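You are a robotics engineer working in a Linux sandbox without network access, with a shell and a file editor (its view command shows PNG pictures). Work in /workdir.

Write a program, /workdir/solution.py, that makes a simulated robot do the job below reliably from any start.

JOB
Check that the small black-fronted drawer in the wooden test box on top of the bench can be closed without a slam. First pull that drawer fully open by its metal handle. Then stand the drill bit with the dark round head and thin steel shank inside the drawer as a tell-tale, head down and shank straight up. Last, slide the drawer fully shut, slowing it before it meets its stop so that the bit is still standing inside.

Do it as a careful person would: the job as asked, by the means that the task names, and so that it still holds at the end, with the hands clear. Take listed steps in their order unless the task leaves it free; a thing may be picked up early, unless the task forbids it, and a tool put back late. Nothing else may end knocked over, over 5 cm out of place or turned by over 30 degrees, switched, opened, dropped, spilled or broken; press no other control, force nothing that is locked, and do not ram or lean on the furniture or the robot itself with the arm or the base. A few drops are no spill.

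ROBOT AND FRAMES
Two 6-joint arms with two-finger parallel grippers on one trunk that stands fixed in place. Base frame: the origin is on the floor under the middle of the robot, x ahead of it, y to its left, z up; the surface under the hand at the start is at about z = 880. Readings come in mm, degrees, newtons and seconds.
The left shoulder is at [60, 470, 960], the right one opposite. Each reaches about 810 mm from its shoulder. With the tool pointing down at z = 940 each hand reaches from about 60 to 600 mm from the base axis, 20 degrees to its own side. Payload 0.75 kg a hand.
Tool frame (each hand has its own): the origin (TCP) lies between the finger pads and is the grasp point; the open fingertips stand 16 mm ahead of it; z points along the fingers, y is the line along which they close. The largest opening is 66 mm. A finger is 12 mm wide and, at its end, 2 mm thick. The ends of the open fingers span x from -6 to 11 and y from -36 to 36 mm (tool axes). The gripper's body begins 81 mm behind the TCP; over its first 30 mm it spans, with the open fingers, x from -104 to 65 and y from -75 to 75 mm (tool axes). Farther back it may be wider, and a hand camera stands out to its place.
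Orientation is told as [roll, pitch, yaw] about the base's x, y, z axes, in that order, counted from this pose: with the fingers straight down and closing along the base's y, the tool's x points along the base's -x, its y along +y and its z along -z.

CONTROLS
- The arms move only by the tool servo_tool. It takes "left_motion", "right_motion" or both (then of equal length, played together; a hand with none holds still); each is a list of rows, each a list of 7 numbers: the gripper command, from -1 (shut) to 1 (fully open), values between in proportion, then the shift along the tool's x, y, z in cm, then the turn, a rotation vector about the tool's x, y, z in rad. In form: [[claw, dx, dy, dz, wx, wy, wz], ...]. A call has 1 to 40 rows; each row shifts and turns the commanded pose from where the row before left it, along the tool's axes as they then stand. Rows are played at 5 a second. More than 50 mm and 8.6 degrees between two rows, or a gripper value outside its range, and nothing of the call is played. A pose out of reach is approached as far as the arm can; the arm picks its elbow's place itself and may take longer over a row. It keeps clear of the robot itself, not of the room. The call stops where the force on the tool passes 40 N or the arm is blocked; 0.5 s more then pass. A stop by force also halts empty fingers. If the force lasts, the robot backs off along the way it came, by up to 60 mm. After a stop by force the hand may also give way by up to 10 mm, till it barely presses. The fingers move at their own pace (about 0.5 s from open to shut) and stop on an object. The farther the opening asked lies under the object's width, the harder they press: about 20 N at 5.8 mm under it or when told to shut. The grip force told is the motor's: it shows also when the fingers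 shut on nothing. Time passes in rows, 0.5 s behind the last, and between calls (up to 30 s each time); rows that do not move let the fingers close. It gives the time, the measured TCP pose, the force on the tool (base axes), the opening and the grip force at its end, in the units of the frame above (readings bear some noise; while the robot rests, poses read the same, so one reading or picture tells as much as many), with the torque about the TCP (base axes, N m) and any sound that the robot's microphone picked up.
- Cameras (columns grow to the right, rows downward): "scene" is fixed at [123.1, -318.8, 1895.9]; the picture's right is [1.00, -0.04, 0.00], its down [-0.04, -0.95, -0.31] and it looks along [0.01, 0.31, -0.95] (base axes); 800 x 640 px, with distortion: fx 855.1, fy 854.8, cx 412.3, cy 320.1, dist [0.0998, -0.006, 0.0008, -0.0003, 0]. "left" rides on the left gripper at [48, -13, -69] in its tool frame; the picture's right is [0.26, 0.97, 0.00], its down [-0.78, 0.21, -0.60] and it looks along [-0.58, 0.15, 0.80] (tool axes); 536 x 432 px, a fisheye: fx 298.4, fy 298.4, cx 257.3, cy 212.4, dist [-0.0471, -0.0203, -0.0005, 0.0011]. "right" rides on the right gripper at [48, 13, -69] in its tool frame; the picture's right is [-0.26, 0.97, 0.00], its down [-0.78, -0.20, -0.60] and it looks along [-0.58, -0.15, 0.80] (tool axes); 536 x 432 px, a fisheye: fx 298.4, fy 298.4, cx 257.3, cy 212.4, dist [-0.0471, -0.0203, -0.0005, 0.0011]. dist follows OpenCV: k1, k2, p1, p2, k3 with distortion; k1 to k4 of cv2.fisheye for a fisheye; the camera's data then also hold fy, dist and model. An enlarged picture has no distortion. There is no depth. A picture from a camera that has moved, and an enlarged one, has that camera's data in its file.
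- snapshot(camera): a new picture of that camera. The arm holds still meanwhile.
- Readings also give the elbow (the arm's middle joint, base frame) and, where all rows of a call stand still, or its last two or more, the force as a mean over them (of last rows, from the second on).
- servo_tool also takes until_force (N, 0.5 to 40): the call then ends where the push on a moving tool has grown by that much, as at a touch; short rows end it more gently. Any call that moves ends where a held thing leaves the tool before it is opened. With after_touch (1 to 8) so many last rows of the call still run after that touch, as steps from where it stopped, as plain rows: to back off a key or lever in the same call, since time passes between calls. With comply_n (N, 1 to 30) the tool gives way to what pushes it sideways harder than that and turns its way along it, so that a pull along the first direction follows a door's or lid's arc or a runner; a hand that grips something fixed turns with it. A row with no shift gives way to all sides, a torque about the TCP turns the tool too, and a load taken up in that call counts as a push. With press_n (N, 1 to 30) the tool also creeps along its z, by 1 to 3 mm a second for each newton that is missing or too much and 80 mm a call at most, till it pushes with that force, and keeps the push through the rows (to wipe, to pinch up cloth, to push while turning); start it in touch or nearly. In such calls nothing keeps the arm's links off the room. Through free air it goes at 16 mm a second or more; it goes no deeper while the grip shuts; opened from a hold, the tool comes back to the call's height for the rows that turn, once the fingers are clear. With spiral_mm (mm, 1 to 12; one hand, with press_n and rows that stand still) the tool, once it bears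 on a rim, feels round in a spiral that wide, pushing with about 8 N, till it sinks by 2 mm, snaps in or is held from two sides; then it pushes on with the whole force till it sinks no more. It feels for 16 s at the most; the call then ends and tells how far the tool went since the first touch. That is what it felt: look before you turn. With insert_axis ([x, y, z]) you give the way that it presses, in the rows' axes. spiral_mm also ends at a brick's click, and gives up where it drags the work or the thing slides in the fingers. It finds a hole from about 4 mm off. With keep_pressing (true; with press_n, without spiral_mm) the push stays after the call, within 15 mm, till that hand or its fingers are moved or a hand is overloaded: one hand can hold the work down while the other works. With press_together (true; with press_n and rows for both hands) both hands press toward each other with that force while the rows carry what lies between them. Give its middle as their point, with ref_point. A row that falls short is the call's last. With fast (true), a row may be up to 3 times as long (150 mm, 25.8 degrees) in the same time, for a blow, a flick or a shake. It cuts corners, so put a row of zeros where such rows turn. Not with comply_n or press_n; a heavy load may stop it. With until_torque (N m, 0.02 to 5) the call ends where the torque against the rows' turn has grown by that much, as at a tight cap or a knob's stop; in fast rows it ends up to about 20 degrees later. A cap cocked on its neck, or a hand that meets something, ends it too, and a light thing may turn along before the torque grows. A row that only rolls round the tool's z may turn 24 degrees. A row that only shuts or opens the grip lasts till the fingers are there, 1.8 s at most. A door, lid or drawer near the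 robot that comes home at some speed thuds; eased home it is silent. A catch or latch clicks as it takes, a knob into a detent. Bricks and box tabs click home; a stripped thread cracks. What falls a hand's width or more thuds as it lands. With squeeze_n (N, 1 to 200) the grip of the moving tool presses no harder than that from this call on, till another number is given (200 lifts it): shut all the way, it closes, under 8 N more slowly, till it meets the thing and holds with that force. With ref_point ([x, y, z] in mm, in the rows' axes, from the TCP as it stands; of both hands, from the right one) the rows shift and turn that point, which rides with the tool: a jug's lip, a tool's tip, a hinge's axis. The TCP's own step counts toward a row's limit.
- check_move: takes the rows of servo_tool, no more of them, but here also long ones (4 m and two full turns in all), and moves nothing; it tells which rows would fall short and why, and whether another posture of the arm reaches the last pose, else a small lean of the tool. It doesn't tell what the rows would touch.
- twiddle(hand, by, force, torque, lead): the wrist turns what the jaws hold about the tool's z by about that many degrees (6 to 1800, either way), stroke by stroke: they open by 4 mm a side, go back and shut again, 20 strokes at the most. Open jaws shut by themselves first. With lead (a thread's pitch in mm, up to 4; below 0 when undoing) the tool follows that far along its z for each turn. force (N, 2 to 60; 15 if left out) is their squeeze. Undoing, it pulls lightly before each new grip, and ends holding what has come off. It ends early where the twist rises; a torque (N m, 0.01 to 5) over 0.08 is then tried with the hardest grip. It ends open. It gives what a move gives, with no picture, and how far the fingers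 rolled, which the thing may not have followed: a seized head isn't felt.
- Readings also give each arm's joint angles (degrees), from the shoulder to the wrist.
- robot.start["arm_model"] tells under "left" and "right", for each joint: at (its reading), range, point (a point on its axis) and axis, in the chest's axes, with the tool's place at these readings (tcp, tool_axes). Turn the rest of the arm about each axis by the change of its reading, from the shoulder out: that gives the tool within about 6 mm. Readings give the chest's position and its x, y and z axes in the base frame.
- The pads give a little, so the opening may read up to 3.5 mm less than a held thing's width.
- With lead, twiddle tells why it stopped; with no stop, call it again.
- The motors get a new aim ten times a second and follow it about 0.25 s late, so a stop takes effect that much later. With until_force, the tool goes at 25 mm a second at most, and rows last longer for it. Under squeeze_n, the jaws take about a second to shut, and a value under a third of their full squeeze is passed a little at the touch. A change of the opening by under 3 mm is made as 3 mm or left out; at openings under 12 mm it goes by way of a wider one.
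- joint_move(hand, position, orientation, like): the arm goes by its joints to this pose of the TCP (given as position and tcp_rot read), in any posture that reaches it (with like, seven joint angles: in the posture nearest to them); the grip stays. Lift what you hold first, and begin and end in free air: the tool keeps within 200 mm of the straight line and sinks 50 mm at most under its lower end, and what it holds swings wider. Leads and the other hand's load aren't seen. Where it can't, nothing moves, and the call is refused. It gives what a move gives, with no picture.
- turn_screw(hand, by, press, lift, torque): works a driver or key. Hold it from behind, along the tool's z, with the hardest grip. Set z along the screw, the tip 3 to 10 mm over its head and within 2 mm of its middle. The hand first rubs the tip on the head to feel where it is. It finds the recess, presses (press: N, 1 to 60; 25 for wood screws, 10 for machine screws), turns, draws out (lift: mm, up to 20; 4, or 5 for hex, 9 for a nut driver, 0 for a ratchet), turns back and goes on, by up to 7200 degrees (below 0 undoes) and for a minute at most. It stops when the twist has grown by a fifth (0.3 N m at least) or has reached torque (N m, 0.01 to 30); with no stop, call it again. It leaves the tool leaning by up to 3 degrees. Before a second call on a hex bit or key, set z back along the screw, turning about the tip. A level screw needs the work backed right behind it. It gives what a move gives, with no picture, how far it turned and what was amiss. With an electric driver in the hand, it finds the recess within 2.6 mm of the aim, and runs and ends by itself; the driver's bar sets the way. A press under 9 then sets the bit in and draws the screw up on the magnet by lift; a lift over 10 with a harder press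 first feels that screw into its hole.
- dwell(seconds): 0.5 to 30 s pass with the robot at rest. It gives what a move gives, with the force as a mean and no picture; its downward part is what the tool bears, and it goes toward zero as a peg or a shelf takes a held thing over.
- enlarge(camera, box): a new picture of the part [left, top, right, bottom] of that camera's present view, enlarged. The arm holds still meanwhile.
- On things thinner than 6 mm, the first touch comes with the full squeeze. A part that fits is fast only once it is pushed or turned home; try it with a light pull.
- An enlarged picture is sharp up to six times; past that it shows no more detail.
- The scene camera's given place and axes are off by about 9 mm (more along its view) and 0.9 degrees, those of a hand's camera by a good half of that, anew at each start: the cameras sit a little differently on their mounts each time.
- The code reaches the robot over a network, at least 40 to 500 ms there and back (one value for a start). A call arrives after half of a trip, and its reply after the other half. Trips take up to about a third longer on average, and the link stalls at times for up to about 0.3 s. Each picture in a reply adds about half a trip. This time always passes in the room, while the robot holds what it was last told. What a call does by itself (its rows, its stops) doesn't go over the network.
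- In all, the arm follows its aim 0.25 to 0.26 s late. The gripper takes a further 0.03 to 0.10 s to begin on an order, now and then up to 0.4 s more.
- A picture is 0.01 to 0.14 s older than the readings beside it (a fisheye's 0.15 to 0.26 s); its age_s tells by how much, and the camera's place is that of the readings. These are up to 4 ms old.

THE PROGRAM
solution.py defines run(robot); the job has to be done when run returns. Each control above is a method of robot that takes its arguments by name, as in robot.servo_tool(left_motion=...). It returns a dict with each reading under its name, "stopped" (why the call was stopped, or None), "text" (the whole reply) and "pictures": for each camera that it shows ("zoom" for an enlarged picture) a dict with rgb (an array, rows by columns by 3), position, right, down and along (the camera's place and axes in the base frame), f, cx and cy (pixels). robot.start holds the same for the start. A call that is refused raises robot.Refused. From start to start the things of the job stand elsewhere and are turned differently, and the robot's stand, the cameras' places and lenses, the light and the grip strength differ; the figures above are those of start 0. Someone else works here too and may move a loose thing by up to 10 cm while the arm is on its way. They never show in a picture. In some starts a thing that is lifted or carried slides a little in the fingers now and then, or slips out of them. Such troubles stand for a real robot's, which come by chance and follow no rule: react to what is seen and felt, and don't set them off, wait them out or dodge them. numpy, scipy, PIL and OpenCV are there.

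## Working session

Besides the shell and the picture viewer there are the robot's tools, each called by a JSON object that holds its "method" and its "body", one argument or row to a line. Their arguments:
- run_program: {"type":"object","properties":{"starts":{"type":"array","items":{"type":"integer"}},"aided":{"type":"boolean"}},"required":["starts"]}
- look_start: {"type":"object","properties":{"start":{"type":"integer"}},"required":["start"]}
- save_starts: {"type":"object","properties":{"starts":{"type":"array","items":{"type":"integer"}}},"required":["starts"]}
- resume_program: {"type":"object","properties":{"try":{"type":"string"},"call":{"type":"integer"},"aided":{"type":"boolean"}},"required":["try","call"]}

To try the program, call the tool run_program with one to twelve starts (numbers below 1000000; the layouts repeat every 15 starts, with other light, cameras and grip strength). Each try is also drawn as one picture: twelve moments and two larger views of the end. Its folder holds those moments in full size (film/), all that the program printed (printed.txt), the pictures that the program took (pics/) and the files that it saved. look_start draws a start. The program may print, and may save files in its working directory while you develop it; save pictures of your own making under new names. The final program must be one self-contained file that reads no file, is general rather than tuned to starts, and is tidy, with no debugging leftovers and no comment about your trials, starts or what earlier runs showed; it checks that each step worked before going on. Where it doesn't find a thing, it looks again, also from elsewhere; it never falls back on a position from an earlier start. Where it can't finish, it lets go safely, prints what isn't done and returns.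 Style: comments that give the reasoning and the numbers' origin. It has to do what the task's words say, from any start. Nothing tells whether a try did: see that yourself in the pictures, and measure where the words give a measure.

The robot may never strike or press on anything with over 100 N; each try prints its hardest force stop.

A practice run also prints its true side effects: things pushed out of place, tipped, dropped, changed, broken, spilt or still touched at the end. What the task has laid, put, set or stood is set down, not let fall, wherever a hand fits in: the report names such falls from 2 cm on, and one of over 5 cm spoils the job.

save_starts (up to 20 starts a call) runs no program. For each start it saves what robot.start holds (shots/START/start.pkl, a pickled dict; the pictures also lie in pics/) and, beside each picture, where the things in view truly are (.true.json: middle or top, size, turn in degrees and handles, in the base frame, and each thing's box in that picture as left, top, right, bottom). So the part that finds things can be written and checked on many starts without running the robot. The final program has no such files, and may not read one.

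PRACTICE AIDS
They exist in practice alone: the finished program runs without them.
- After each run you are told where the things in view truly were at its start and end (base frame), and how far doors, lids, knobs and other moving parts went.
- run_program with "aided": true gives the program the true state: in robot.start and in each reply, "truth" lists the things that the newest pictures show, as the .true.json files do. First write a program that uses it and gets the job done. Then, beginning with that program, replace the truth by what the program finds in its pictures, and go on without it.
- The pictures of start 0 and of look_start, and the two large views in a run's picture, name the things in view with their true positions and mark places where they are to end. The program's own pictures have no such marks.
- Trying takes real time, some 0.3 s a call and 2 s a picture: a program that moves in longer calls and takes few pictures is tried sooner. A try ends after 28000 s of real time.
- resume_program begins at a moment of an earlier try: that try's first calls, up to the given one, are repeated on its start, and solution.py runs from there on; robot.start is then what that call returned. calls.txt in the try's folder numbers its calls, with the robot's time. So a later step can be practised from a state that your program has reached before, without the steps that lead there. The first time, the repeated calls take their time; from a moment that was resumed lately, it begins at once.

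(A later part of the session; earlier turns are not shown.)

View /workdir/view/a.png

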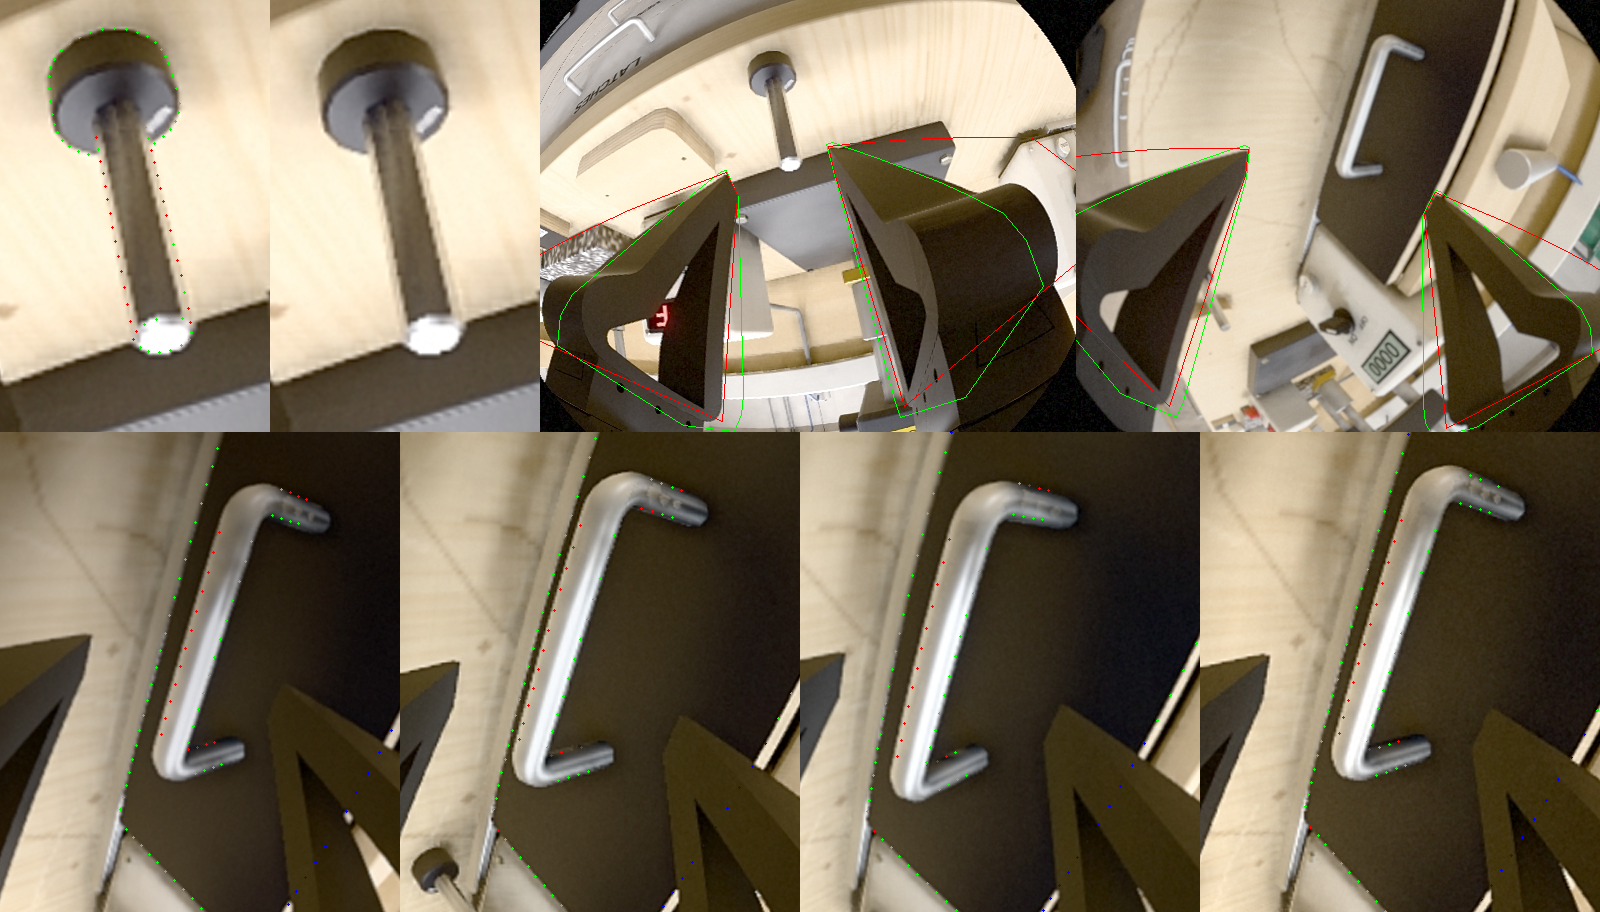

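```bash
cd /workdir; ls; cat dev/build.sh; cat src/10_vision.py
```

```text
__pycache__
dev
pics
runs
shots
solution.py
src
start0
view
#!/bin/bash
cd /workdir
if [ "$1" = final ]; then cat src/*.py > solution.py; else cat src/*.py dev/harness.py > solution.py; fi
python3 -m py_compile solution.py && wc -l solution.py
import itertools

import cv2
import numpy as np
from scipy.spatial.transform import Rotation

# ---------------------------------------------------------------------------- measures (mm, degrees)
# The drawer's frame has its origin in the middle of the handle's bar, x into the box, y left, z up.
# The sizes of drawer, bit, fingers and bench machines were measured in camera pictures.
BENCH_Z = 880                    # given; only a first guess, every grasp is aimed by a close picture
HANDLE_Z = 68                    # the bar over the bench
FRONT_X, FRONT_Y, FRONT_Z = 34, 124.5, 49.5     # face of the black front, its half width and half height
BAR_RADIUS, LEG_Y = 4.3, 45
TRAVEL = 220                     # from shut to the runners' stop
FLOOR_Z, WALL_Z, WALL_Y = -29, 35, 94           # the tray's floor, top and inner face of its side walls
HEAD_RADIUS, HEAD_HEIGHT, SHANK_RADIUS, BIT_LENGTH = 12.9, 14, 4.9, 69
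OPEN_GAP = 66
X, Y, Z = np.eye(3)


# ---------------------------------------------------------------------------- geometry
def norm(v):
    return np.linalg.norm(v, axis=-1)


def unit(v):
    return v / (norm(v)[..., None] + 1e-9)


def turn(vector):
    return Rotation.from_rotvec(np.asarray(vector, float), degrees=True).as_matrix()


def turn_of(matrix):
    return Rotation.from_matrix(matrix).as_rotvec(degrees=True)


def angle(a, b):
    return np.degrees(np.arccos(np.clip(unit(a) @ unit(b), -1, 1)))


def swing(a, b):
    """The smallest turn that takes the direction a to b."""
    return turn(unit(np.cross(a, b)) * angle(a, b))


def grid(*ranges):
    return np.stack(np.meshgrid(*ranges, indexing="ij"), axis=-1).reshape(-1, len(ranges)).astype(float)


# ---------------------------------------------------------------------------- pictures
class View:
    """A fisheye picture with its camera's place; pixels that show nothing of the room are NaN."""

    def __init__(self, picture, eye, axes):
        self.eye, self.axes = eye, axes
        self.focal = np.array([picture["f"], picture["fy"]])
        self.centre = np.array([picture["cx"], picture["cy"]])
        self.dist = picture["dist"]
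        self.image = cv2.GaussianBlur(picture["rgb"].astype(np.float32), (0, 0), 0.7)
        rows, cols = np.indices(self.image.shape[:2])
        # The lens's circle of light ends at about 55 degrees.
        self.image[np.hypot(cols - self.centre[0], rows - self.centre[1]) > 0.96 * self.focal[0]] = np.nan

    def pixel(self, points):
        seen = (points - self.eye) @ self.axes
        side = norm(seen[..., :2]) + 1e-9
        a = np.minimum(np.arctan2(side, seen[..., 2]), 1.4)
        k, s = self.dist, a * a
        radius = a * (1 + s * (k[0] + s * (k[1] + s * (k[2] + s * k[3]))))
        return seen[..., :2] * (radius / side)[..., None] * self.focal + self.centre

    def colour(self, pixels):
        table = np.zeros((pixels.size // 2000 + 1, 1000, 2), np.float32)    # remap takes only short rows
        table.flat[:pixels.size] = pixels.ravel()
        colours = cv2.remap(self.image, table, None, cv2.INTER_LINEAR, borderValue=(np.nan,) * 3)
        return colours.reshape(-1, 3)[:pixels.size // 2].reshape(*pixels.shape[:-1], 3)

    def lightness(self, points):
        """On a log scale, so that differences do not depend on the exposure."""
        return np.log(self.colour(self.pixel(points)).mean(axis=-1) + 15)

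    def hide_fingers(self, tcp, axes, gap):
        mask = np.zeros(self.image.shape[:2], np.uint8)
        for side in (-1, 1):
            outline = self.pixel(finger_points(gap, side) @ axes.T + tcp)
            cv2.fillConvexPoly(mask, cv2.convexHull(outline.astype(np.int32)), 1)
        self.image[cv2.dilate(mask, np.ones((7, 7), np.uint8)) > 0] = np.nan


# A thing's outline is a table of samples on its edges. Each row holds a point, the edge's direction, the
# way to its lighter side, and whether that side is sure to be lighter (else any change of colour counts).
def edge(a, b, light, count, sure=True):
    a, b = np.array(a, float), np.array(b, float)
    points = a + (b - a) * ((np.arange(count) + 0.5) / count)[:, None]
    return np.hstack([points, np.tile([*unit(b - a), *light, sure], (count, 1))])


def rod(a, b, radius, eye, count, outside, sure=True):
    """The two flanks of a round rod as seen from the eye; outside is 1 for a dark rod, -1 for a light one."""
    a, b = np.array(a, float), np.array(b, float)
    along = unit(b - a)
    to_eye = eye - a - along * ((eye - a) @ along)
    near = radius / max(norm(to_eye), 1.01 * radius)
    flanks = [near * unit(to_eye) + side * np.sqrt(1 - near ** 2) * np.cross(along, unit(to_eye)) for side in (-1, 1)]
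    return np.vstack([edge(a + radius * out, b + radius * out, outside * out, count, sure) for out in flanks])


def rim(height, radius, facing, eye, count, sure):
    """That part of an upright cylinder's top (facing 1) or bottom rim (-1) that bounds it as seen from the eye."""
    a = np.linspace(0, 2 * np.pi, count, endpoint=False)
    out = np.stack([np.cos(a), np.sin(a), 0 * a], axis=1)
    points = radius * out + height * Z
    bounds = (((eye - points) * out).sum(axis=1) > 0) != (facing * (eye[2] - height) > 0)
    return np.hstack([points, np.cross(Z, out), unit(out + facing * Z), np.full((count, 1), sure)])[bounds]


def trace(view, edges, place, axes):
    """Where the edges lie in the picture for one pose or many, and the ways along and across them."""
    points, ahead, light = (edges[:, i:i + 3] @ np.swapaxes(axes, -1, -2) for i in (0, 3, 6))
    points = points + place[..., None, :]
    pixels = view.pixel(points)
    along = unit(view.pixel(points + ahead) - pixels)
    across = along[..., ::-1] * [1, -1]
    across *= np.sign((across * (view.pixel(points + light) - pixels)).sum(axis=-1))[..., None]
    return pixels, along, across


def colour_step(light, dark, sure):
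    """The rise from dark to light, and the level that it has to be measured against."""
    change = light - dark
    rise = np.where(sure, change.mean(axis=-1), np.sqrt((change ** 2).mean(axis=-1)))
    return np.nan_to_num(rise), np.nan_to_num((light + dark).mean(axis=-1)) / 2 + 25


def support(view, edges, places, axes, width, enough):
    """How well each of many poses explains the picture; faint edges count like strong ones from enough on."""
    pixels, _, across = trace(view, edges, places, axes)
    rise, level = colour_step(view.colour(pixels + width * across), view.colour(pixels - width * across), edges[:, 9] > 0)
    return np.tanh(rise / level / enough).mean(axis=-1)


def match(view, edges, place, axes, reach):
    """Looks up to reach pixels across each edge sample for the nearest clear step of colour."""
    pixels, along, across = trace(view, edges, place, axes)
    offsets = np.arange(-reach - 1.5, reach + 1.6, 0.5)
    line = pixels[:, None] + offsets[:, None] * across[:, None]
    profile = sum(view.colour(line + d * along[:, None]) for d in (-1.5, 0, 1.5)) / 3
    middle = len(offsets) // 2
    visible = np.isfinite(profile[:, middle - 4:middle + 5]).all(axis=(1, 2))
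    rise, level = colour_step(profile[:, 4:], profile[:, :-4], edges[:, 9:] > 0)
    peak = (rise[:, 1:-1] >= rise[:, :-2]) & (rise[:, 1:-1] > rise[:, 2:])
    contrast = np.where(peak, (rise / level)[:, 1:-1], 0)
    offsets = offsets[3:-3]
    enough = np.where(edges[:, 9:] > 0, 0.3, 0.08)
    best = np.argmax(np.minimum(contrast, enough) * (1 - 0.5 * (offsets / reach) ** 2), axis=1)
    n = np.arange(len(best))
    before, top, after = rise[n, best], rise[n, best + 1], rise[n, best + 2]
    found = visible & (contrast[n, best] > 0.04)        # the grain of the picture stays under 4 %
    shift = np.clip(0.25 * (before - after) / np.minimum(before - 2 * top + after, -1e-6), -0.5, 0.5)
    offset = offsets[best] + shift
    return pixels + offset[:, None] * across, across, offset, found, visible


class Fit:
    """The pose at which an outline lies on the picture's edges.

    outline(eye) gives the edges as seen from a point in the thing's own frame. The fit begins at the given pose,
    searches with one reach after the other, and is held near prior by slack (3 x mm, 3 x degrees).
    """

    def __init__(self, view, outline, place, axes, slack, reaches, prior=None):
        place0, axes0 = prior or (place, axes)
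        stiffness = 1 / np.array(slack, float) ** 2
        change = np.concatenate([place - place0, turn_of(axes @ axes0.T)])
        for reach in reaches:
            edges = outline((view.eye - place) @ axes)
            target, across, _, found, _ = match(view, edges, place, axes, reach)
            for _ in range(4):
                trials = change + np.vstack([np.zeros(6), 0.01 * np.eye(6)])
                points = edges[:, :3] @ np.swapaxes(turn(trials[:, 3:]) @ axes0, 1, 2) + place0 + trials[:, None, :3]
                misses = ((view.pixel(points) - target) * across).sum(axis=-1)
                slope = (misses[1:] - misses[0]) / 0.01
                weighted = slope * found / (1 + (misses[0] / max(0.8, reach / 4)) ** 2)
                change = change - np.linalg.solve(weighted @ slope.T + np.diag(stiffness),
                                                  weighted @ misses[0] + stiffness * change)
            place, axes = place0 + change[:3], turn(change[3:]) @ axes0
        self.place, self.axes = place, axes
        self.edges = outline((view.eye - place) @ axes)
        _, _, offset, found, self.visible = match(view, self.edges, place, axes, 4)
        # From near, a round thing's facets stand off its outline by some 0.5 mm.
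        self.hits = found & (np.abs(offset) < max(1.5, 0.5 * view.focal[0] / norm(place - view.eye) + 0.4))

    def share(self, part=slice(None), least=1):
        """The share of a part's visible samples that lie on an edge; at least so many are asked for."""
        return self.hits[part].sum() / max(self.visible[part].sum(), least)


def best_apart(places, scores, spacing, count):
    """The numbers of the best scores whose places lie apart."""
    picks, scores = [], scores.copy()
    while len(picks) < count and np.isfinite(scores.max()):
        picks.append(np.argmax(scores))
        scores[norm(places - places[picks[-1]]) < spacing] = -np.inf
    return picks


# ---------------------------------------------------------------------------- the fingers
def finger_points(gap, side):
    """Points on the edges of a finger, from the corners of its tip to those of its root (tool axes)."""
    tips = np.array([(9.2, 0.3, 16), (-1.1, 0.3, 16)])
    roots = np.array([(-27, 7, -58), (21, 27, -45), (36, 25, -50), (36, 5, -50), (30, 45, -65)])
    lines = tips[:, None, None] + np.linspace(0, 1, 8)[:, None] * (roots[None, :, None] - tips[:, None, None])
    return (lines.reshape(-1, 3) + [0, gap / 2, 0]) * [1, side, 1]


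def find_fingers(view):
    """Fits the open black fingers in a view whose camera is given in tool axes."""
    edges = []
    for side in (-1, 1):
        y = side * (OPEN_GAP / 2 + 0.3)
        near, far = (9.2, y, 16), (-1.1, y, 16)
        edges += [edge(near, far, Z, 6), edge(far, (-18.9, y + side * 4.7, -35), -X, 14),
                  edge(near, (16.4, y + side * 16.2, -20), X, 14)]
    edges = np.vstack(edges)
    shifts = grid(*[np.arange(-14, 15, 2)] * 3)         # the mount is off by up to about 12 mm
    best = shifts[np.argmax(support(view, edges[::2], shifts, np.eye(3), 4, 0.8))]
    return Fit(view, lambda eye: edges, best, np.eye(3), [4, 4, 5, 0.4, 0.4, 0.4], (6, 3, 3), (np.zeros(3), np.eye(3)))


# ---------------------------------------------------------------------------- the drawer's front
def front_outline(eye):
    """The black front within its lighter surroundings, and the bright handle before it."""
    x, y, z = FRONT_X, FRONT_Y, FRONT_Z
    edges = [edge((x, 4 - y, s * z), (x, y - 4, s * z), s * Z, 30) for s in (-1, 1)]
    edges += [edge((x, s * y, 4 - z), (x, s * y, z - 4), s * Y, 14) for s in (-1, 1)]
    edges += [rod((0, 10 - LEG_Y, 0), (0, LEG_Y - 10, 0), BAR_RADIUS, eye, 12, -1)]
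    edges += [rod((10, s * LEG_Y, 0), (x - 6, s * LEG_Y, 0), BAR_RADIUS, eye, 4, -1) for s in (-1, 1)]
    return np.vstack(edges)


def fit_front(view, place, axes, slack, reaches):
    fit = Fit(view, front_outline, place, axes, slack, reaches)
    panel = fit.edges[:, 0] > FRONT_X - 1
    return fit if fit.share(panel, 36) > 0.7 and fit.share(~panel, 16) > 0.4 else None


def find_front(view, places, yaws):
    """Tries the places for a dark panel of the front's size, and fits front and handle at the best."""
    border = [(y, s * FRONT_Z, 0, s) for y in np.linspace(-100, 100, 6) for s in (-1, 1)]
    border = np.array(border + [(s * FRONT_Y, z, s, 0) for z in (-25, 25) for s in (-1, 1)])
    points, out = np.insert(border[:, :2], 0, FRONT_X, axis=1), np.insert(border[:, 2:], 0, 0, axis=1)
    scores = []
    for yaw in yaws:
        light, dark = (view.lightness((points + d * out) @ turn(yaw * Z).T + places[:, None]) for d in (14, -12))
        scores.append(np.nan_to_num(np.clip(light - dark, -1, 1), nan=0.2).mean(axis=1))
    fits = [fit_front(view, places[i], turn(yaws[np.argmax(scores, axis=0)[i]] * Z), [25, 25, 25, 4, 4, 6], (16, 8, 4, 3))
            for i in best_apart(places, np.max(scores, axis=0), 20, 6)]
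    return max(filter(None, fits), key=lambda fit: fit.hits.sum(), default=None)


# ---------------------------------------------------------------------------- the bit
# Its frame has the origin in the middle of the head, and z along the shank.
FOOT = HEAD_HEIGHT / 2
TIP = BIT_LENGTH - FOOT


def head_outline(eye):
    edges = np.vstack([rod(-FOOT * Z, (FOOT - 1) * Z, HEAD_RADIUS, eye, 3, 1),
                       rim(-FOOT, HEAD_RADIUS - 0.2, -1, eye, 32, True), rim(FOOT - 0.5, HEAD_RADIUS - 0.2, 1, eye, 32, True)])
    # The shank stands before a part of the head's rim, or behind it.
    off_shank = np.abs(edges[:, :3] @ unit(np.cross(Z, eye))) > SHANK_RADIUS + 1.5
    return edges[off_shank | (edges[:, 2] < 0)]


def shank_outline(eye):
    """The steel mirrors the room, so it may be lighter or darker than what lies behind it. Its end shows as a disc."""
    return np.vstack([rod((FOOT + 4) * Z, (TIP - 3) * Z, SHANK_RADIUS, eye, 14, 1, False),
                      rim(TIP - 0.4, SHANK_RADIUS - 0.4, 1, eye, 14, False), rim(TIP - 1, SHANK_RADIUS, -1, eye, 14, False)])


def bit_outline(eye):
    return np.vstack([head_outline(eye), shank_outline(eye)])


def fit_bit(view, place, axis):
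    """Fits the head near the place, then swings the shank up to 15 degrees off the axis to where both flanks show."""
    axes = swing(Z, axis)
    per_mm = view.focal[0] / norm(place - view.eye)
    head = Fit(view, head_outline, place, axes, [15, 15, 15, 3, 3, 3], (round(8 * per_mm) + 2, round(2 * per_mm) + 2, 3))
    leans = grid(*[np.arange(-15, 15.1, 1.0)] * 2, [0])
    trials = axes @ turn(leans)
    width = max(1.2, 0.6 * view.focal[0] / norm(head.place + TIP * axis - view.eye))    # half a step, in pixels
    scores = support(view, shank_outline((view.eye - head.place) @ axes), head.place, trials, width, 0.12)
    best = trials[np.argmax(scores - 0.05 * (norm(leans) / 15) ** 2)]
    return Fit(view, bit_outline, head.place, best, [10, 10, 10, 3, 3, 3], (round(width) + 1, 2))


def dark_spots(view, places, count):
    """Those of the places that look most like a dark spot of the head's size with light all round it."""
    sight = unit(places - view.eye)
    side = unit(np.cross(sight, view.axes[:, 1]))
    a = np.linspace(0, 2 * np.pi, 12, endpoint=False)[:, None]
    circle = np.cos(a) * side[:, None] + np.sin(a) * np.cross(sight, side)[:, None]
    inner = np.nan_to_num(view.lightness(places[:, None] + 7 * circle), nan=6)
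    outer = np.nan_to_num(view.lightness(places[:, None] + 21 * circle), nan=0)
    # A third of either ring may fall on the shank, or on something dark close by.
    inner, outer = np.sort(inner, axis=1)[:, :8], np.sort(outer, axis=1)[:, 4:]
    scores = (outer[:, 0] + outer.mean(axis=1) - inner[:, -1] - inner.mean(axis=1)) / 2
    return [places[i] for i in best_apart(places, scores, 25, count) if scores[i] > 0.35]
```

```bash
cd /workdir; cat src/20_arm.py; cat src/30_job.py
```

```text
# ---------------------------------------------------------------------------- the arms
class Trouble(Exception):
    """A step did not work."""


SHOULDERS = {"left": np.array([60, 470, 960.0]), "right": np.array([60, -470, 960.0])}
TOOL_DOWN = np.diag([-1.0, 1.0, -1.0])
WRIST_BACK = 200                 # from the TCP to the wrist's middle
STRETCH = 582                    # upper arm and forearm measure 606 together; the elbow must stay a little bent


def leaning(heading, tilt):
    """Tool axes with the fingers leaning from straight down toward a heading, and closing level."""
    return turn(np.multiply.outer(heading, Z)) @ turn(np.multiply.outer(tilt, -Y)) @ TOOL_DOWN


def camera_pose(picture):
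    return np.array(picture["position"], float), np.array([picture[k] for k in ("right", "down", "along")], float).T


class Arm:
    """One arm with its camera. aim is the commanded pose; place and axes are where the soft joints got to."""

    def __init__(self, robot, name):
        self.robot, self.name = robot, name
        self.read(robot.start)
        self.aim, self.aim_axes, self.asked_gap = self.place, self.axes, OPEN_GAP
        picture = robot.start["pictures"][name]
        eye, axes = camera_pose(picture)
        self.told_mount = self.mount = ((eye - self.place) @ self.axes, self.axes.T @ axes)
        self.mount_share, self.lightest = 0, picture["rgb"]
        self.calibrate(picture)

    def read(self, reply):
        self.place = np.array(reply[self.name + "_position"], float)
        self.axes = Rotation.from_euler("xyz", reply[self.name + "_tcp_rot"], degrees=True).as_matrix() @ TOOL_DOWN
        self.gap = reply[self.name + "_finger_gap"]

    def calibrate(self, picture):
        """Finds how the camera truly sits, from its view of the open fingers.

        The black fingers stay put while the room changes behind them, so the lightest of all pictures shows them best.
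        """
        self.lightest = np.maximum(self.lightest, picture["rgb"])
        eye, axes = self.told_mount
        fingers = find_fingers(View(dict(picture, rgb=self.lightest), eye, axes))
        if fingers.share() > max(0.6, self.mount_share):
            self.mount, self.mount_share = ((eye - fingers.place) @ fingers.axes, fingers.axes.T @ axes), fingers.share()

    def look(self):
        picture = self.robot.snapshot(camera=self.name)["pictures"][self.name]
        if self.mount_share < 0.95 and self.gap > OPEN_GAP - 1:
            self.calibrate(picture)
        # The camera's told pose gives the tool's at the very moment of the picture.
        eye, axes = camera_pose(picture)
        self.axes = Rotation.from_matrix(axes @ self.told_mount[1].T).as_matrix()
        self.place = eye - self.axes @ self.told_mount[0]
        view = View(picture, self.place + self.axes @ self.mount[0], self.axes @ self.mount[1])
        view.hide_fingers(self.place, self.axes, self.gap)
        return view

    def go(self, place=None, axes=None, gap=None, speed=140):
        """Moves the aim in a straight line (speed in mm/s), and waits till the arm has followed."""
        place = self.aim if place is None else np.array(place, float)
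        axes = self.aim_axes if axes is None else axes
        self.asked_gap = self.asked_gap if gap is None else gap
        claw = 2 * self.asked_gap / OPEN_GAP - 1
        shift, spin = place - self.aim, turn_of(self.aim_axes.T @ axes)
        count = int(np.ceil(max(5 * norm(shift) / speed, norm(spin) / 6, 1)))       # 5 rows a second
        rows = [[claw, *(shift / count / 10 @ self.aim_axes @ turn(spin * i / count)), *np.radians(spin / count)]
                for i in range(count)] + [[claw] + [0] * 6]
        for i in range(0, len(rows), 40):
            reply = self.robot.servo_tool(**{self.name + "_motion": np.array(rows[i:i + 40], float).tolist()})
            self.read(reply)
            if reply["stopped"]:
                self.aim, self.aim_axes = self.place, self.axes
                raise Trouble(f"the {self.name} arm was stopped: {reply['stopped']}")
        self.aim, self.aim_axes = place, axes

    def lower_to(self, place, axes, gap=None, speed=70):
        """For a move downward: the joints' friction leaves the hand some 7 mm over its aim."""
        self.go(place - 7 * Z, axes, gap, speed)

    def bring(self, place, axes=None, speed=40, within=3.0):
        """Brings the hand itself to the place: the aim leads it by as much as it trails now.

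        Only for moves that go on the way of the last one, since a joint that turns round first sticks.
        """
        for _ in range(3):
            self.go(self.aim + place - self.place, axes, speed=speed)
            if norm(place - self.place) < within:
                break

    def lag(self, way):
        return (self.aim - self.place) @ way

    def feel(self, way, limit):
        """Creeps on along a way that the hand is moving already, till it meets something; tells whether it did.

        The force reading is mostly friction, but the arm is a spring of about 1.5 N/mm: a hand that falls
        6 mm further behind its aim within three steps presses with some 9 N. That push is then taken back.
        """
        lags = [self.lag(way)]
        for _ in range(int(limit / 3)):
            self.go(self.aim + 3 * way, speed=8)
            push = self.lag(way) - np.median(lags)
            if push > 6:
                self.go(self.aim - push * way, speed=15)
                return True
            lags.append(self.lag(way))
        return False

    def withdraw(self, gap, distance):
        """Lets go and backs off along the fingers; the aim rises first, as the shoulder sticks for about 15 mm."""
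        self.go(gap=gap)
        self.go(self.aim + max(0, 8 - self.lag(Z)) * Z, speed=40)
        self.go(self.aim - distance * self.aim_axes[:, 2], speed=50)


# ---------------------------------------------------------------------------- room for the hand
def box_points(low, high):
    points = grid(*[np.linspace(a, b, int((b - a) / 16) + 2) for a, b in zip(low, high)])
    return points[((points == low) | (points == high)).sum(axis=1) >= 2]


def right_hand_points(gap):
    """Points on the edges of the fingers, their rail, the motor, the camera and the wrist (tool axes)."""
    boxes = [((-32, -75, -104), (30, 75, -81)), ((-110, -22, -150), (-55, 22, -98)),
             ((42, 4, -88), (64, 22, -66)), ((-25, -30, -225), (25, 30, -104))]
    return np.vstack([finger_points(gap, -1), finger_points(gap, 1)] + [box_points(*box) for box in boxes])


# What stands fixed on the bench, as boxes in the shut drawer's frame.
MACHINES = [((44, -130, -68), (345, 130, 66)),          # test box
            ((40, -262, -68), (140, -138, 115)),        # runner tester
            ((20, -212, 17), (40, -188, 43)),           # its knob
            ((29, -207, -35), (40, -193, -21)),         # its button
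            ((-10, -565, -68), (270, -375, -38)),       # foot of the press
            ((72, -530, -38), (230, -435, 450)),        # its ram, head and lever
            ((-30, -680, -68), (80, -580, 62)),         # heater
            ((-135, 236, -68), (400, 256, 600))]        # partition


def drawer_boxes(out):
    """Handle, front and side walls of the drawer, when it stands out so far."""
    boxes = [((-5, -50, -5), (FRONT_X, 50, 5)), ((FRONT_X, -FRONT_Y, -FRONT_Z), (50, FRONT_Y, FRONT_Z)),
             ((50, WALL_Y, -38), (310, WALL_Y + 7, WALL_Z)), ((50, -WALL_Y - 7, -38), (310, -WALL_Y, WALL_Z))]
    return [(low - out * X, high - out * X) for low, high in np.array(boxes, float)]


def clearance(tcps, axes, gap, boxes, doubt):
    """The right hand's least distance to the boxes for many poses, if these may lie sideways by doubt."""
    points = right_hand_points(gap) @ np.swapaxes(axes, 1, 2) + tcps[:, None]
    least = np.full(len(tcps), np.inf)
    for low, high in boxes:
        beyond = np.maximum(low - points, points - high) - doubt * (X + Y)
        least = np.minimum(least, (norm(np.maximum(beyond, 0)) + np.minimum(beyond.max(axis=-1), 0)).min(axis=1))
    return least


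def reach_left(tcps, axes, shoulder):
    """How much further the arm could stretch."""
    return STRETCH - norm(tcps - WRIST_BACK * axes[..., 2] - shoulder)


# ---------------------------------------------------------------------------- the job
# The handle is pinched across its bar from 40 degrees off the upright: one finger goes down between bar and
# front, and the camera looks on from the left.
HANDLE_AXES = leaning(0, 40) @ turn(90 * Z)
HANDLE_PINCH = np.array([3, 0, 5.0])      # the middle of the pads (tool axes)
HANDLE_GAP = 44                           # leaves 17 mm beside the bar, and 8 mm between fingertip and front
# The shank is pinched near its top, so that the hand stays over the tray's walls.
BIT_PINCH, PINCH_HEIGHT, BIT_GAP = np.array([3, 0, 3.0]), 54, 36
TILTS = np.arange(16, 47, 2.0)


class Job:
    def __init__(self, robot):
        self.left, self.right = Arm(robot, "left"), Arm(robot, "right")
        self.origin = self.frame = None     # the shut drawer's frame in the base frame
        self.front = None                   # pose of the drawer's front as the left camera saw it last
        self.out = 0.0                      # how far the drawer stands out
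        self.tilt = self.heading = None     # of the right hand, for which the bit that it holds is upright

    def to_base(self, points):
        return np.asarray(points, float) @ self.frame.T + self.origin

    def to_drawer(self, points):
        return (points - self.origin) @ self.frame

    # ------------------------------------------------------------------------ getting ready
    def draw_hands_back(self):
        """Brings both hands before the bench's edge, where nothing stands in their way."""
        self.right.go([190, -250, 1090], leaning(0, 15))
        left = self.left
        if left.place[1] > 340:
            # A tall partition may stand between this hand and the box, from about 170 mm before the shoulder
            # on. Turned sideways the hand reaches only 75 mm ahead, so it passes close by the shoulder.
            sideways = leaning(-90, 0)
            left.go([115, max(left.place[1] - 130, 340), 1090], sideways)
            left.go([115, 250, 1090], speed=60)

    def find_drawer(self):
        places = grid(np.arange(280, 600, 10), np.arange(-100, 300, 10), BENCH_Z + HANDLE_Z + np.array([-15, 0, 15]))
        for y, heading, tilt in ((140, 0, 52), (200, -15, 42), (100, 15, 45), (60, -15, 52)):
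            self.left.go([195, y, 1085], leaning(heading, tilt))
            front = find_front(self.left.look(), places, np.arange(-24, 25, 8))
            if front:
                self.front = front
                self.set_frame(front.place)
                return
        raise Trouble("the drawer was not found")

    def set_frame(self, origin):
        """The wrist's readings are off by up to 6 degrees, so a smaller skew says that the box stands square."""
        yaw = turn_of(self.front.axes)[2]
        self.origin, self.frame = origin, turn((yaw if abs(yaw) > 8 else 0) * Z)

    # ------------------------------------------------------------------------ the drawer
    def see_front(self, slack=15):
        front = fit_front(self.left.look(), self.front.place, self.front.axes, [slack] * 3 + [3] * 3, (20, 10, 5, 3))
        self.front = front or self.front
        return front

    def handle_pose(self, back):
        axes = self.front.axes @ HANDLE_AXES
        return self.front.place - axes @ (HANDLE_PINCH + back * Z), axes

    def grip_handle(self):
        """Closes in on the handle and aims anew from a picture at each stop, since the arm's errors change."""
        left, seen = self.left, 0
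        left.go(*self.handle_pose(95))
        seen += bool(self.see_front())
        left.lower_to(*self.handle_pose(45), gap=HANDLE_GAP)
        seen += bool(self.see_front(8))
        if not seen:
            raise Trouble("the drawer's front was not seen from near")
        left.lower_to(*self.handle_pose(20), speed=40)
        self.see_front(4)
        left.bring(*self.handle_pose(0), speed=30)
        left.go(gap=0)
        self.check_handle()

    def check_handle(self):
        if not 3.5 < self.left.gap < 12:        # the 9 mm bar reads about 6 between the soft pads
            raise Trouble("the handle is not in the fingers")

    def slide(self, way, distance):
        """Slides the held drawer to its stop, which is expected at the distance; gives how far it went."""
        left, begin = self.left, self.left.place
        # At 45 mm/s no jolt could tip the bit: with its heavy head that takes about 300 mm/s.
        for short_of, speed in ((160, 45), (115, 45), (70, 45), (30, 30), (9, 12)):
            step = distance - short_of - (left.place - begin) @ way
            if step > 0:
                left.go(left.aim + step * way, speed=speed)
                self.check_handle()
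                if left.lag(way) > 22:
                    left.go(left.aim - 14 * way, speed=20)
                    raise Trouble("the drawer sticks")
        stopped = left.feel(way, 45)
        self.check_handle()
        if not stopped:
            raise Trouble("the drawer's stop was not felt")
        return (left.place - begin) @ way

    def let_handle_go(self):
        self.front.place = self.left.place + self.left.axes @ HANDLE_PINCH
        self.left.withdraw(HANDLE_GAP, 85)

    def open_drawer(self):
        self.grip_handle()
        self.set_frame(self.left.place + self.left.axes @ HANDLE_PINCH)
        self.out = self.slide(-self.frame[:, 0], TRAVEL)
        self.let_handle_go()
        self.see_front()
        print(f"The drawer is open by {self.out:.0f} mm.")
        self.left.go(self.left.aim + 70 * Y)

    def shut_drawer(self):
        self.grip_handle()
        went = self.slide(self.frame[:, 0], self.out)
        self.let_handle_go()
        self.see_front()
        print(f"The drawer went in by {went:.0f} mm.")

    # ------------------------------------------------------------------------ the bit
    def find_bit(self):
        places = self.to_base(grid(np.arange(-150, 110, 5), np.arange(-720, 0, 5), [FOOT - HANDLE_Z]))
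        for y, heading in ((-280, 0), (-480, 0), (-230, 30), (-380, -20)):
            self.right.go(self.to_base([-170, y, 140]), self.frame @ leaning(heading, 20), gap=OPEN_GAP)
            view = self.right.look()
            for spot in dark_spots(view, places, 8):
                bit = self.standing_bit(view, spot, Z)
                if bit:
                    return bit
        raise Trouble("the bit was not found")

    def standing_bit(self, view, place, axis):
        bit = fit_bit(view, place, axis)
        head = bit.edges[:, 9] > 0
        return bit if bit.share(head, 20) > 0.92 and bit.share(~head, 20) > 0.55 else None

    def see_bit(self, bit, radius=30):
        view = self.right.look()
        near = np.arange(-radius, radius + 1, 3)
        for spot in dark_spots(view, bit.place + grid(near, near, [0]), 3):
            again = self.standing_bit(view, spot, bit.axes[:, 2])
            if again:
                return again
        return None

    def rate_grips(self, feet, headings, out, doubt):
        """For each tilt the best of the feet and headings at which to hold an upright bit, with its rating."""
        shoulder = self.to_drawer(SHOULDERS["right"])
        best = []
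        for tilt in TILTS:
            foot, heading = np.repeat(feet, len(headings), axis=0), np.tile(headings, len(feet))
            axes = leaning(heading, np.full(len(heading), tilt))
            tcps = foot + PINCH_HEIGHT * Z - axes @ BIT_PINCH
            room = clearance(tcps, axes, BIT_GAP, MACHINES + drawer_boxes(out), doubt)
            outward = np.degrees(np.arctan2(*(foot - shoulder)[:, 1::-1].T))
            rating = (np.minimum(room, 14 + room / 10) - np.maximum(16 - reach_left(tcps, axes, shoulder), 0) ** 2 / 60
                      - np.abs(heading - outward) / 40 - abs(tilt - 26) / 8)
            i = np.argmax(rating)
            best.append((rating[i], foot[i], heading[i]))
        return best

    def plan(self, foot):
        """Chooses how to pick the bit up and where to stand it, so that the hand has the most room at both ends."""
        picks = self.rate_grips(foot[None], np.arange(-60, 91, 5.0), self.out, 8)
        spots = grid(np.arange(-125, -64, 15), np.arange(-44, 17, 10), [FLOOR_Z])
        places = self.rate_grips(spots, np.arange(40, 91, 10.0), TRAVEL, 15)

        def rating(pair):
            # A bit set down up to 10 degrees askew just rocks onto its head: it tips only from 33 degrees on.
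            askew = abs(TILTS[pair[0]] - TILTS[pair[1]])
            low, high = sorted((picks[pair[0]][0], places[pair[1]][0]))
            return low + high / 10 - askew * (0.6 if askew <= 10 else 100)

        i, j = max(itertools.product(range(len(TILTS)), repeat=2), key=rating)
        return (TILTS[i], *picks[i]), (TILTS[j], *places[j])

    def bit_pose(self, bit, heading, tilt, back):
        axis = bit.axes[:, 2] if back < 50 else Z       # its lean is only seen well from near
        axes = swing(Z, axis) @ self.frame @ leaning(heading, tilt)
        # Coming in a little from below keeps the head well inside the picture.
        return bit.place + (PINCH_HEIGHT - FOOT) * axis - axes @ (BIT_PINCH + back * (Z - X / 8)), axes

    def pick_bit(self, bit):
        right = self.right
        pick, self.place = self.plan(np.append(self.to_drawer(bit.place)[:2], -HANDLE_Z))
        print("plan", pick, self.place)
        tilt, _, _, heading = pick
        right.go(*self.bit_pose(bit, heading, tilt, 110))
        for back in (55, 22, 0):
            bit = self.see_bit(bit)
            if not bit:
                raise Trouble("the bit is no longer where it was")
            if back:
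                right.lower_to(*self.bit_pose(bit, heading, tilt, back), gap=BIT_GAP, speed=25 + back)
        right.bring(*self.bit_pose(bit, heading, tilt, 0), speed=30)
        right.go(gap=0)
        self.check_bit()
        self.tilt, self.heading = tilt, heading
        self.wrist_error = (self.frame @ leaning(heading, tilt)).T @ right.aim_axes
        self.held = (bit.place - right.place) @ right.axes, bit.axes[:, 2] @ right.axes
        self.see_held()
        self.bench = right.place[2] + (right.axes @ self.held[0])[2] - FOOT
        right.go(right.aim + 60 * Z, speed=50)
        self.check_bit()
        self.see_held()

    def check_bit(self):
        if not 6 < self.right.gap < 13:
            raise Trouble("the bit is not in the fingers")

    def see_held(self):
        right = self.right
        view = right.look()
        bit = fit_bit(view, right.place + right.axes @ self.held[0], right.axes @ self.held[1])
        self.held = (bit.place - right.place) @ right.axes, bit.axes[:, 2] @ right.axes
        print("held", self.held)

    def carry_pose(self, foot, heading, tilt):
        """The tool's pose that puts the held bit's foot there; it leans more where the arm would not reach."""
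        while True:
            axes = self.frame @ leaning(heading, tilt) @ self.wrist_error
            place = self.to_base(foot) - axes @ (self.held[0] - FOOT * self.held[1])
            if reach_left(place, axes, SHOULDERS["right"]) > -6 or tilt > 55:
                return place, axes
            tilt += 1

    def stand_bit(self):
        right = self.right
        tilt, _, spot, heading = self.place
        here = self.to_drawer(right.place)
        low, high = 40 - HANDLE_Z, WALL_Z + 32
        if here[0] > -60:
            right.go(right.aim + (-60 - here[0]) * self.frame[:, 0], speed=80)
        right.go(*self.carry_pose([-80, -170, low], heading, tilt), speed=80)
        right.go(*self.carry_pose([-85, -160, high + 8], heading, tilt), speed=80)
        self.see_held()
        right.go(*self.carry_pose([spot[0], min(spot[1], -45), high], heading, tilt), speed=60)
        self.see_held()
        right.go(*self.carry_pose(spot + 50 * Z, heading, tilt), speed=40)
        right.go(*self.carry_pose(spot + 15 * Z, heading, tilt), speed=30)
        self.see_held()
        if not right.feel(-Z, 54):
            raise Trouble("the tray's floor was not felt")
        self.see_held()
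        print("foot", self.to_drawer(right.place + right.axes @ (self.held[0] - FOOT * self.held[1])), spot)
        bit = Fit.__new__(Fit)
        bit.place, bit.axes = right.place + right.axes @ self.held[0], swing(Z, right.axes @ self.held[1])
        right.withdraw(36, 50)
        bit = self.see_bit(bit)
        print("stands", bit and (bit.place, bit.axes[:, 2]))
        right.go(right.aim - 30 * right.aim_axes[:, 2] + 20 * Z)
        right.go(self.to_base([-170, -280, 140]), self.frame @ leaning(0, 20))


def run(robot):
    job = Job(robot)
    job.draw_hands_back()
    job.find_drawer()
    job.open_drawer()
    job.pick_bit(job.find_bit())
    job.stand_bit()
    job.shut_drawer()
```

```bash
cd /workdir; cat dev/harness.py; cat dev/show.py; cat dev/plan.py; ls runs dev
```

```text
# ======================= development harness
import pickle, sys, time
np.set_printoptions(suppress=True, precision=1, linewidth=200)
_run = run
LOG = []
_out = open('trace.txt', 'w'); _print = print
def print(*a):
    _print(*a, file=_out, flush=True)
TRUTH = {}
def _who():
    f = sys._getframe(2); names = []
    while f and len(names) < 3:
        if f.f_code.co_name not in ('call', 'go', '<listcomp>', 'look', '_look', 'run', '_run'): names.append(f.f_code.co_name)
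        f = f.f_back
    return '<'.join(names[:2])
class _Robot:
    def __init__(self, robot):
        self._r = robot; self.start = robot.start; self.Refused = robot.Refused; self.n = 0
        self._t(robot.start)
    def _t(self, r):
        for t in r.get('truth') or []: TRUTH[t['name']] = t
    def __getattr__(self, k):
        def call(**kw):
            self.n += 1
            r = getattr(self._r, k)(**kw); self._t(r); self.last = r
            extra = [l for l in r['text'].split('\n') if 'sound' in l.lower() or 'hear' in l.lower() or 'short' in l.lower() or 'reach' in l.lower()]
            if extra or r.get('stopped'): print('   !!', self.n, r.get('stopped'), extra)
            return r
        return call
_go = Arm.go
def _go2(self, *a, **k):
    who = _who()
    try: _go(self, *a, **k)
    finally:
        r = self.robot.last
        print('%3d %s %-24s t%.0f p%s lag%s r%.1f F%s g%.1f' % (self.robot.n, self.name[0].upper(), who, r['time_s'], self.place, self.aim - self.place,
              norm(turn_of(self.aim_axes @ self.axes.T)), np.round(r[self.name + '_contact_force']).astype(int), self.gap))
Arm.go = _go2
_look0 = Arm.look
def _look(self):
    v = _look0(self); r = self.robot.last; pic = dict(r['pictures'][self.name])
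    pic['rgb'] = cv2.imencode('.png', pic['rgb'])[1]
    LOG.append(dict(n=self.robot.n, hand=self.name, who=_who(), pic=pic, eye=v.eye, axes=v.axes, place=self.place, tool=self.axes, gap=self.gap, truth=r.get('truth'), fits=[], share=self.mount_share))
    return v
Arm.look = _look
_ff = fit_front
def fit_front(*a, **k):
    f = _ff(*a, **k)
    if f and LOG:
        LOG[-1]['fits'].append(('front', f.place, f.axes, f.edges, f.hits, f.visible))
        H = np.array(TRUTH['test drawer']['handles'][0]) if TRUTH else 0
        pn = f.edges[:, 0] > FRONT_X - 1
        print('%3d   front err%s rot%s panel %d/%d handle %d/%d' % (LOG[-1]['n'], f.place - H, turn_of(f.axes), f.hits[pn].sum(), f.visible[pn].sum(), f.hits[~pn].sum(), f.visible[~pn].sum()), TRUTH and TRUTH['test drawer']['now'])
    else: print('      front none')
    return f
_fb = fit_bit
def fit_bit(*a, **k):
    f = _fb(*a, **k); h = f.edges[:, 9] > 0
    LOG[-1]['fits'].append(('bit', f.place, f.axes, f.edges, f.hits, f.visible))
    t = TRUTH.get('26 mm cup bit')
    if f.share(h) > 0.8:
        e = f.place + (34.5 - FOOT) * f.axes[:, 2] - (t['centre'] if t else 0)
        print('%3d   bit err%s lean%s head %d/%d shank %d/%d' % (LOG[-1]['n'], e, f.axes[:2, 2] * 57.3, f.hits[h].sum(), f.visible[h].sum(), f.hits[~h].sum(), f.visible[~h].sum()), t and (t['centre'], t['tilt']))
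    return f
def run(robot):
    try: _run(_Robot(robot))
    except Exception as e:
        import traceback; print(traceback.format_exc()); _print('EXC', repr(e)[:200])
    finally: pickle.dump(LOG, open('log.pkl', 'wb'))
import sys; sys.path.insert(0,'/workdir/dev')
from geo import *
exec(open('/workdir/src/10_vision.py').read())
def entries(run):
    import glob
    L=pickle.load(open(glob.glob('/workdir/runs/%03d_start%s'%(int(str(run).split('.')[0]),(str(run)+'.*').split('.')[1]))[0]+'/log.pkl','rb'))
    for e in L: e['pic']['rgb']=cv2.imdecode(e['pic']['rgb'],1)
    return L
def view(e):
    v=View(e['pic'],e['eye'],e['axes']);v.hide_fingers(e['place'],e['tool'],e['gap']);return v
def draw_e(e,s=1.5,crop=None,fits=None):
    v=view(e);img=cv2.resize(bright(e['pic']['rgb'],.7),None,fx=s,fy=s,interpolation=cv2.INTER_CUBIC)
    for k,p,a,E,h,vis in (fits or e['fits']):
        u=v.pixel(E[:,:3]@a.T+p)
        for q,hh,vv in zip((u+.5)*s-.5,h,vis): cv2.circle(img,tuple(np.round(q).astype(int).tolist()),1,(0,255,0) if hh else (255,0,0) if vv else (0,0,255),-1)
    if crop: img=img[int(crop[1]*s):int(crop[3]*s),int(crop[0]*s):int(crop[2]*s)]
    return img
if __name__=='__main__':
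    cols=int(sys.argv[1]);s=float(sys.argv[2]);crop=None;ims=[];lab=[]
    for a in sys.argv[3:]:
        if a[0]=='c': crop=[int(x) for x in a[1:].split(',')];continue
        run,ns=a.split(':');L={e['n']:e for e in entries(run)}
        for n in ns.split(','): ims.append(draw_e(L[int(n)],s,crop));lab.append(run+':'+n)
    mont(ims,cols,'/workdir/view/a.png',1,lab)
import sys,time; sys.path.insert(0,'/workdir/dev')
from geo import *
import glob
for f in sorted(glob.glob('/workdir/src/*.py')): exec(open(f).read())
np.set_printoptions(suppress=True,precision=1,linewidth=200)
for s in range(15):
    T=truth(s);H=np.array(T['test drawer']['handles'][0]);B=np.array(T['26 mm cup bit']['centre'])-H;B[2]=-68
    j=Job.__new__(Job);j.origin=H;j.frame=np.eye(3);j.out=220;t0=time.time()
    a,b=j.plan(B)
    ax=leaning(b[3],b[0]);tcp=b[2]+54*Z-ax@BIT_PINCH
    print(s,H[:2],'pick t%d r%.1f %s h%d'%a,' place t%d r%.1f %s h%d'%b,'wrist %.0f room %.1f'%(STRETCH-reach_left(tcp+H,ax,SHOULDERS['right']),clearance(tcp[None],ax[None],36,MACHINES+drawer_boxes(220),15)[0]))
dev:
base.py
build.sh
c7.npy
core0.py
dr.py
fing.py
geo.py
harness.py
mont.py
ov.py
p1.py
p2.py
p3.py
p4.py
plan.py
show.py
tb.py

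runs:
002_start1
003_start7
004_start7
005_start7
008_start7
009_start7
010_start0
010_start1
010_start2
010_start3
010_start4
010_start5
011_start2
```

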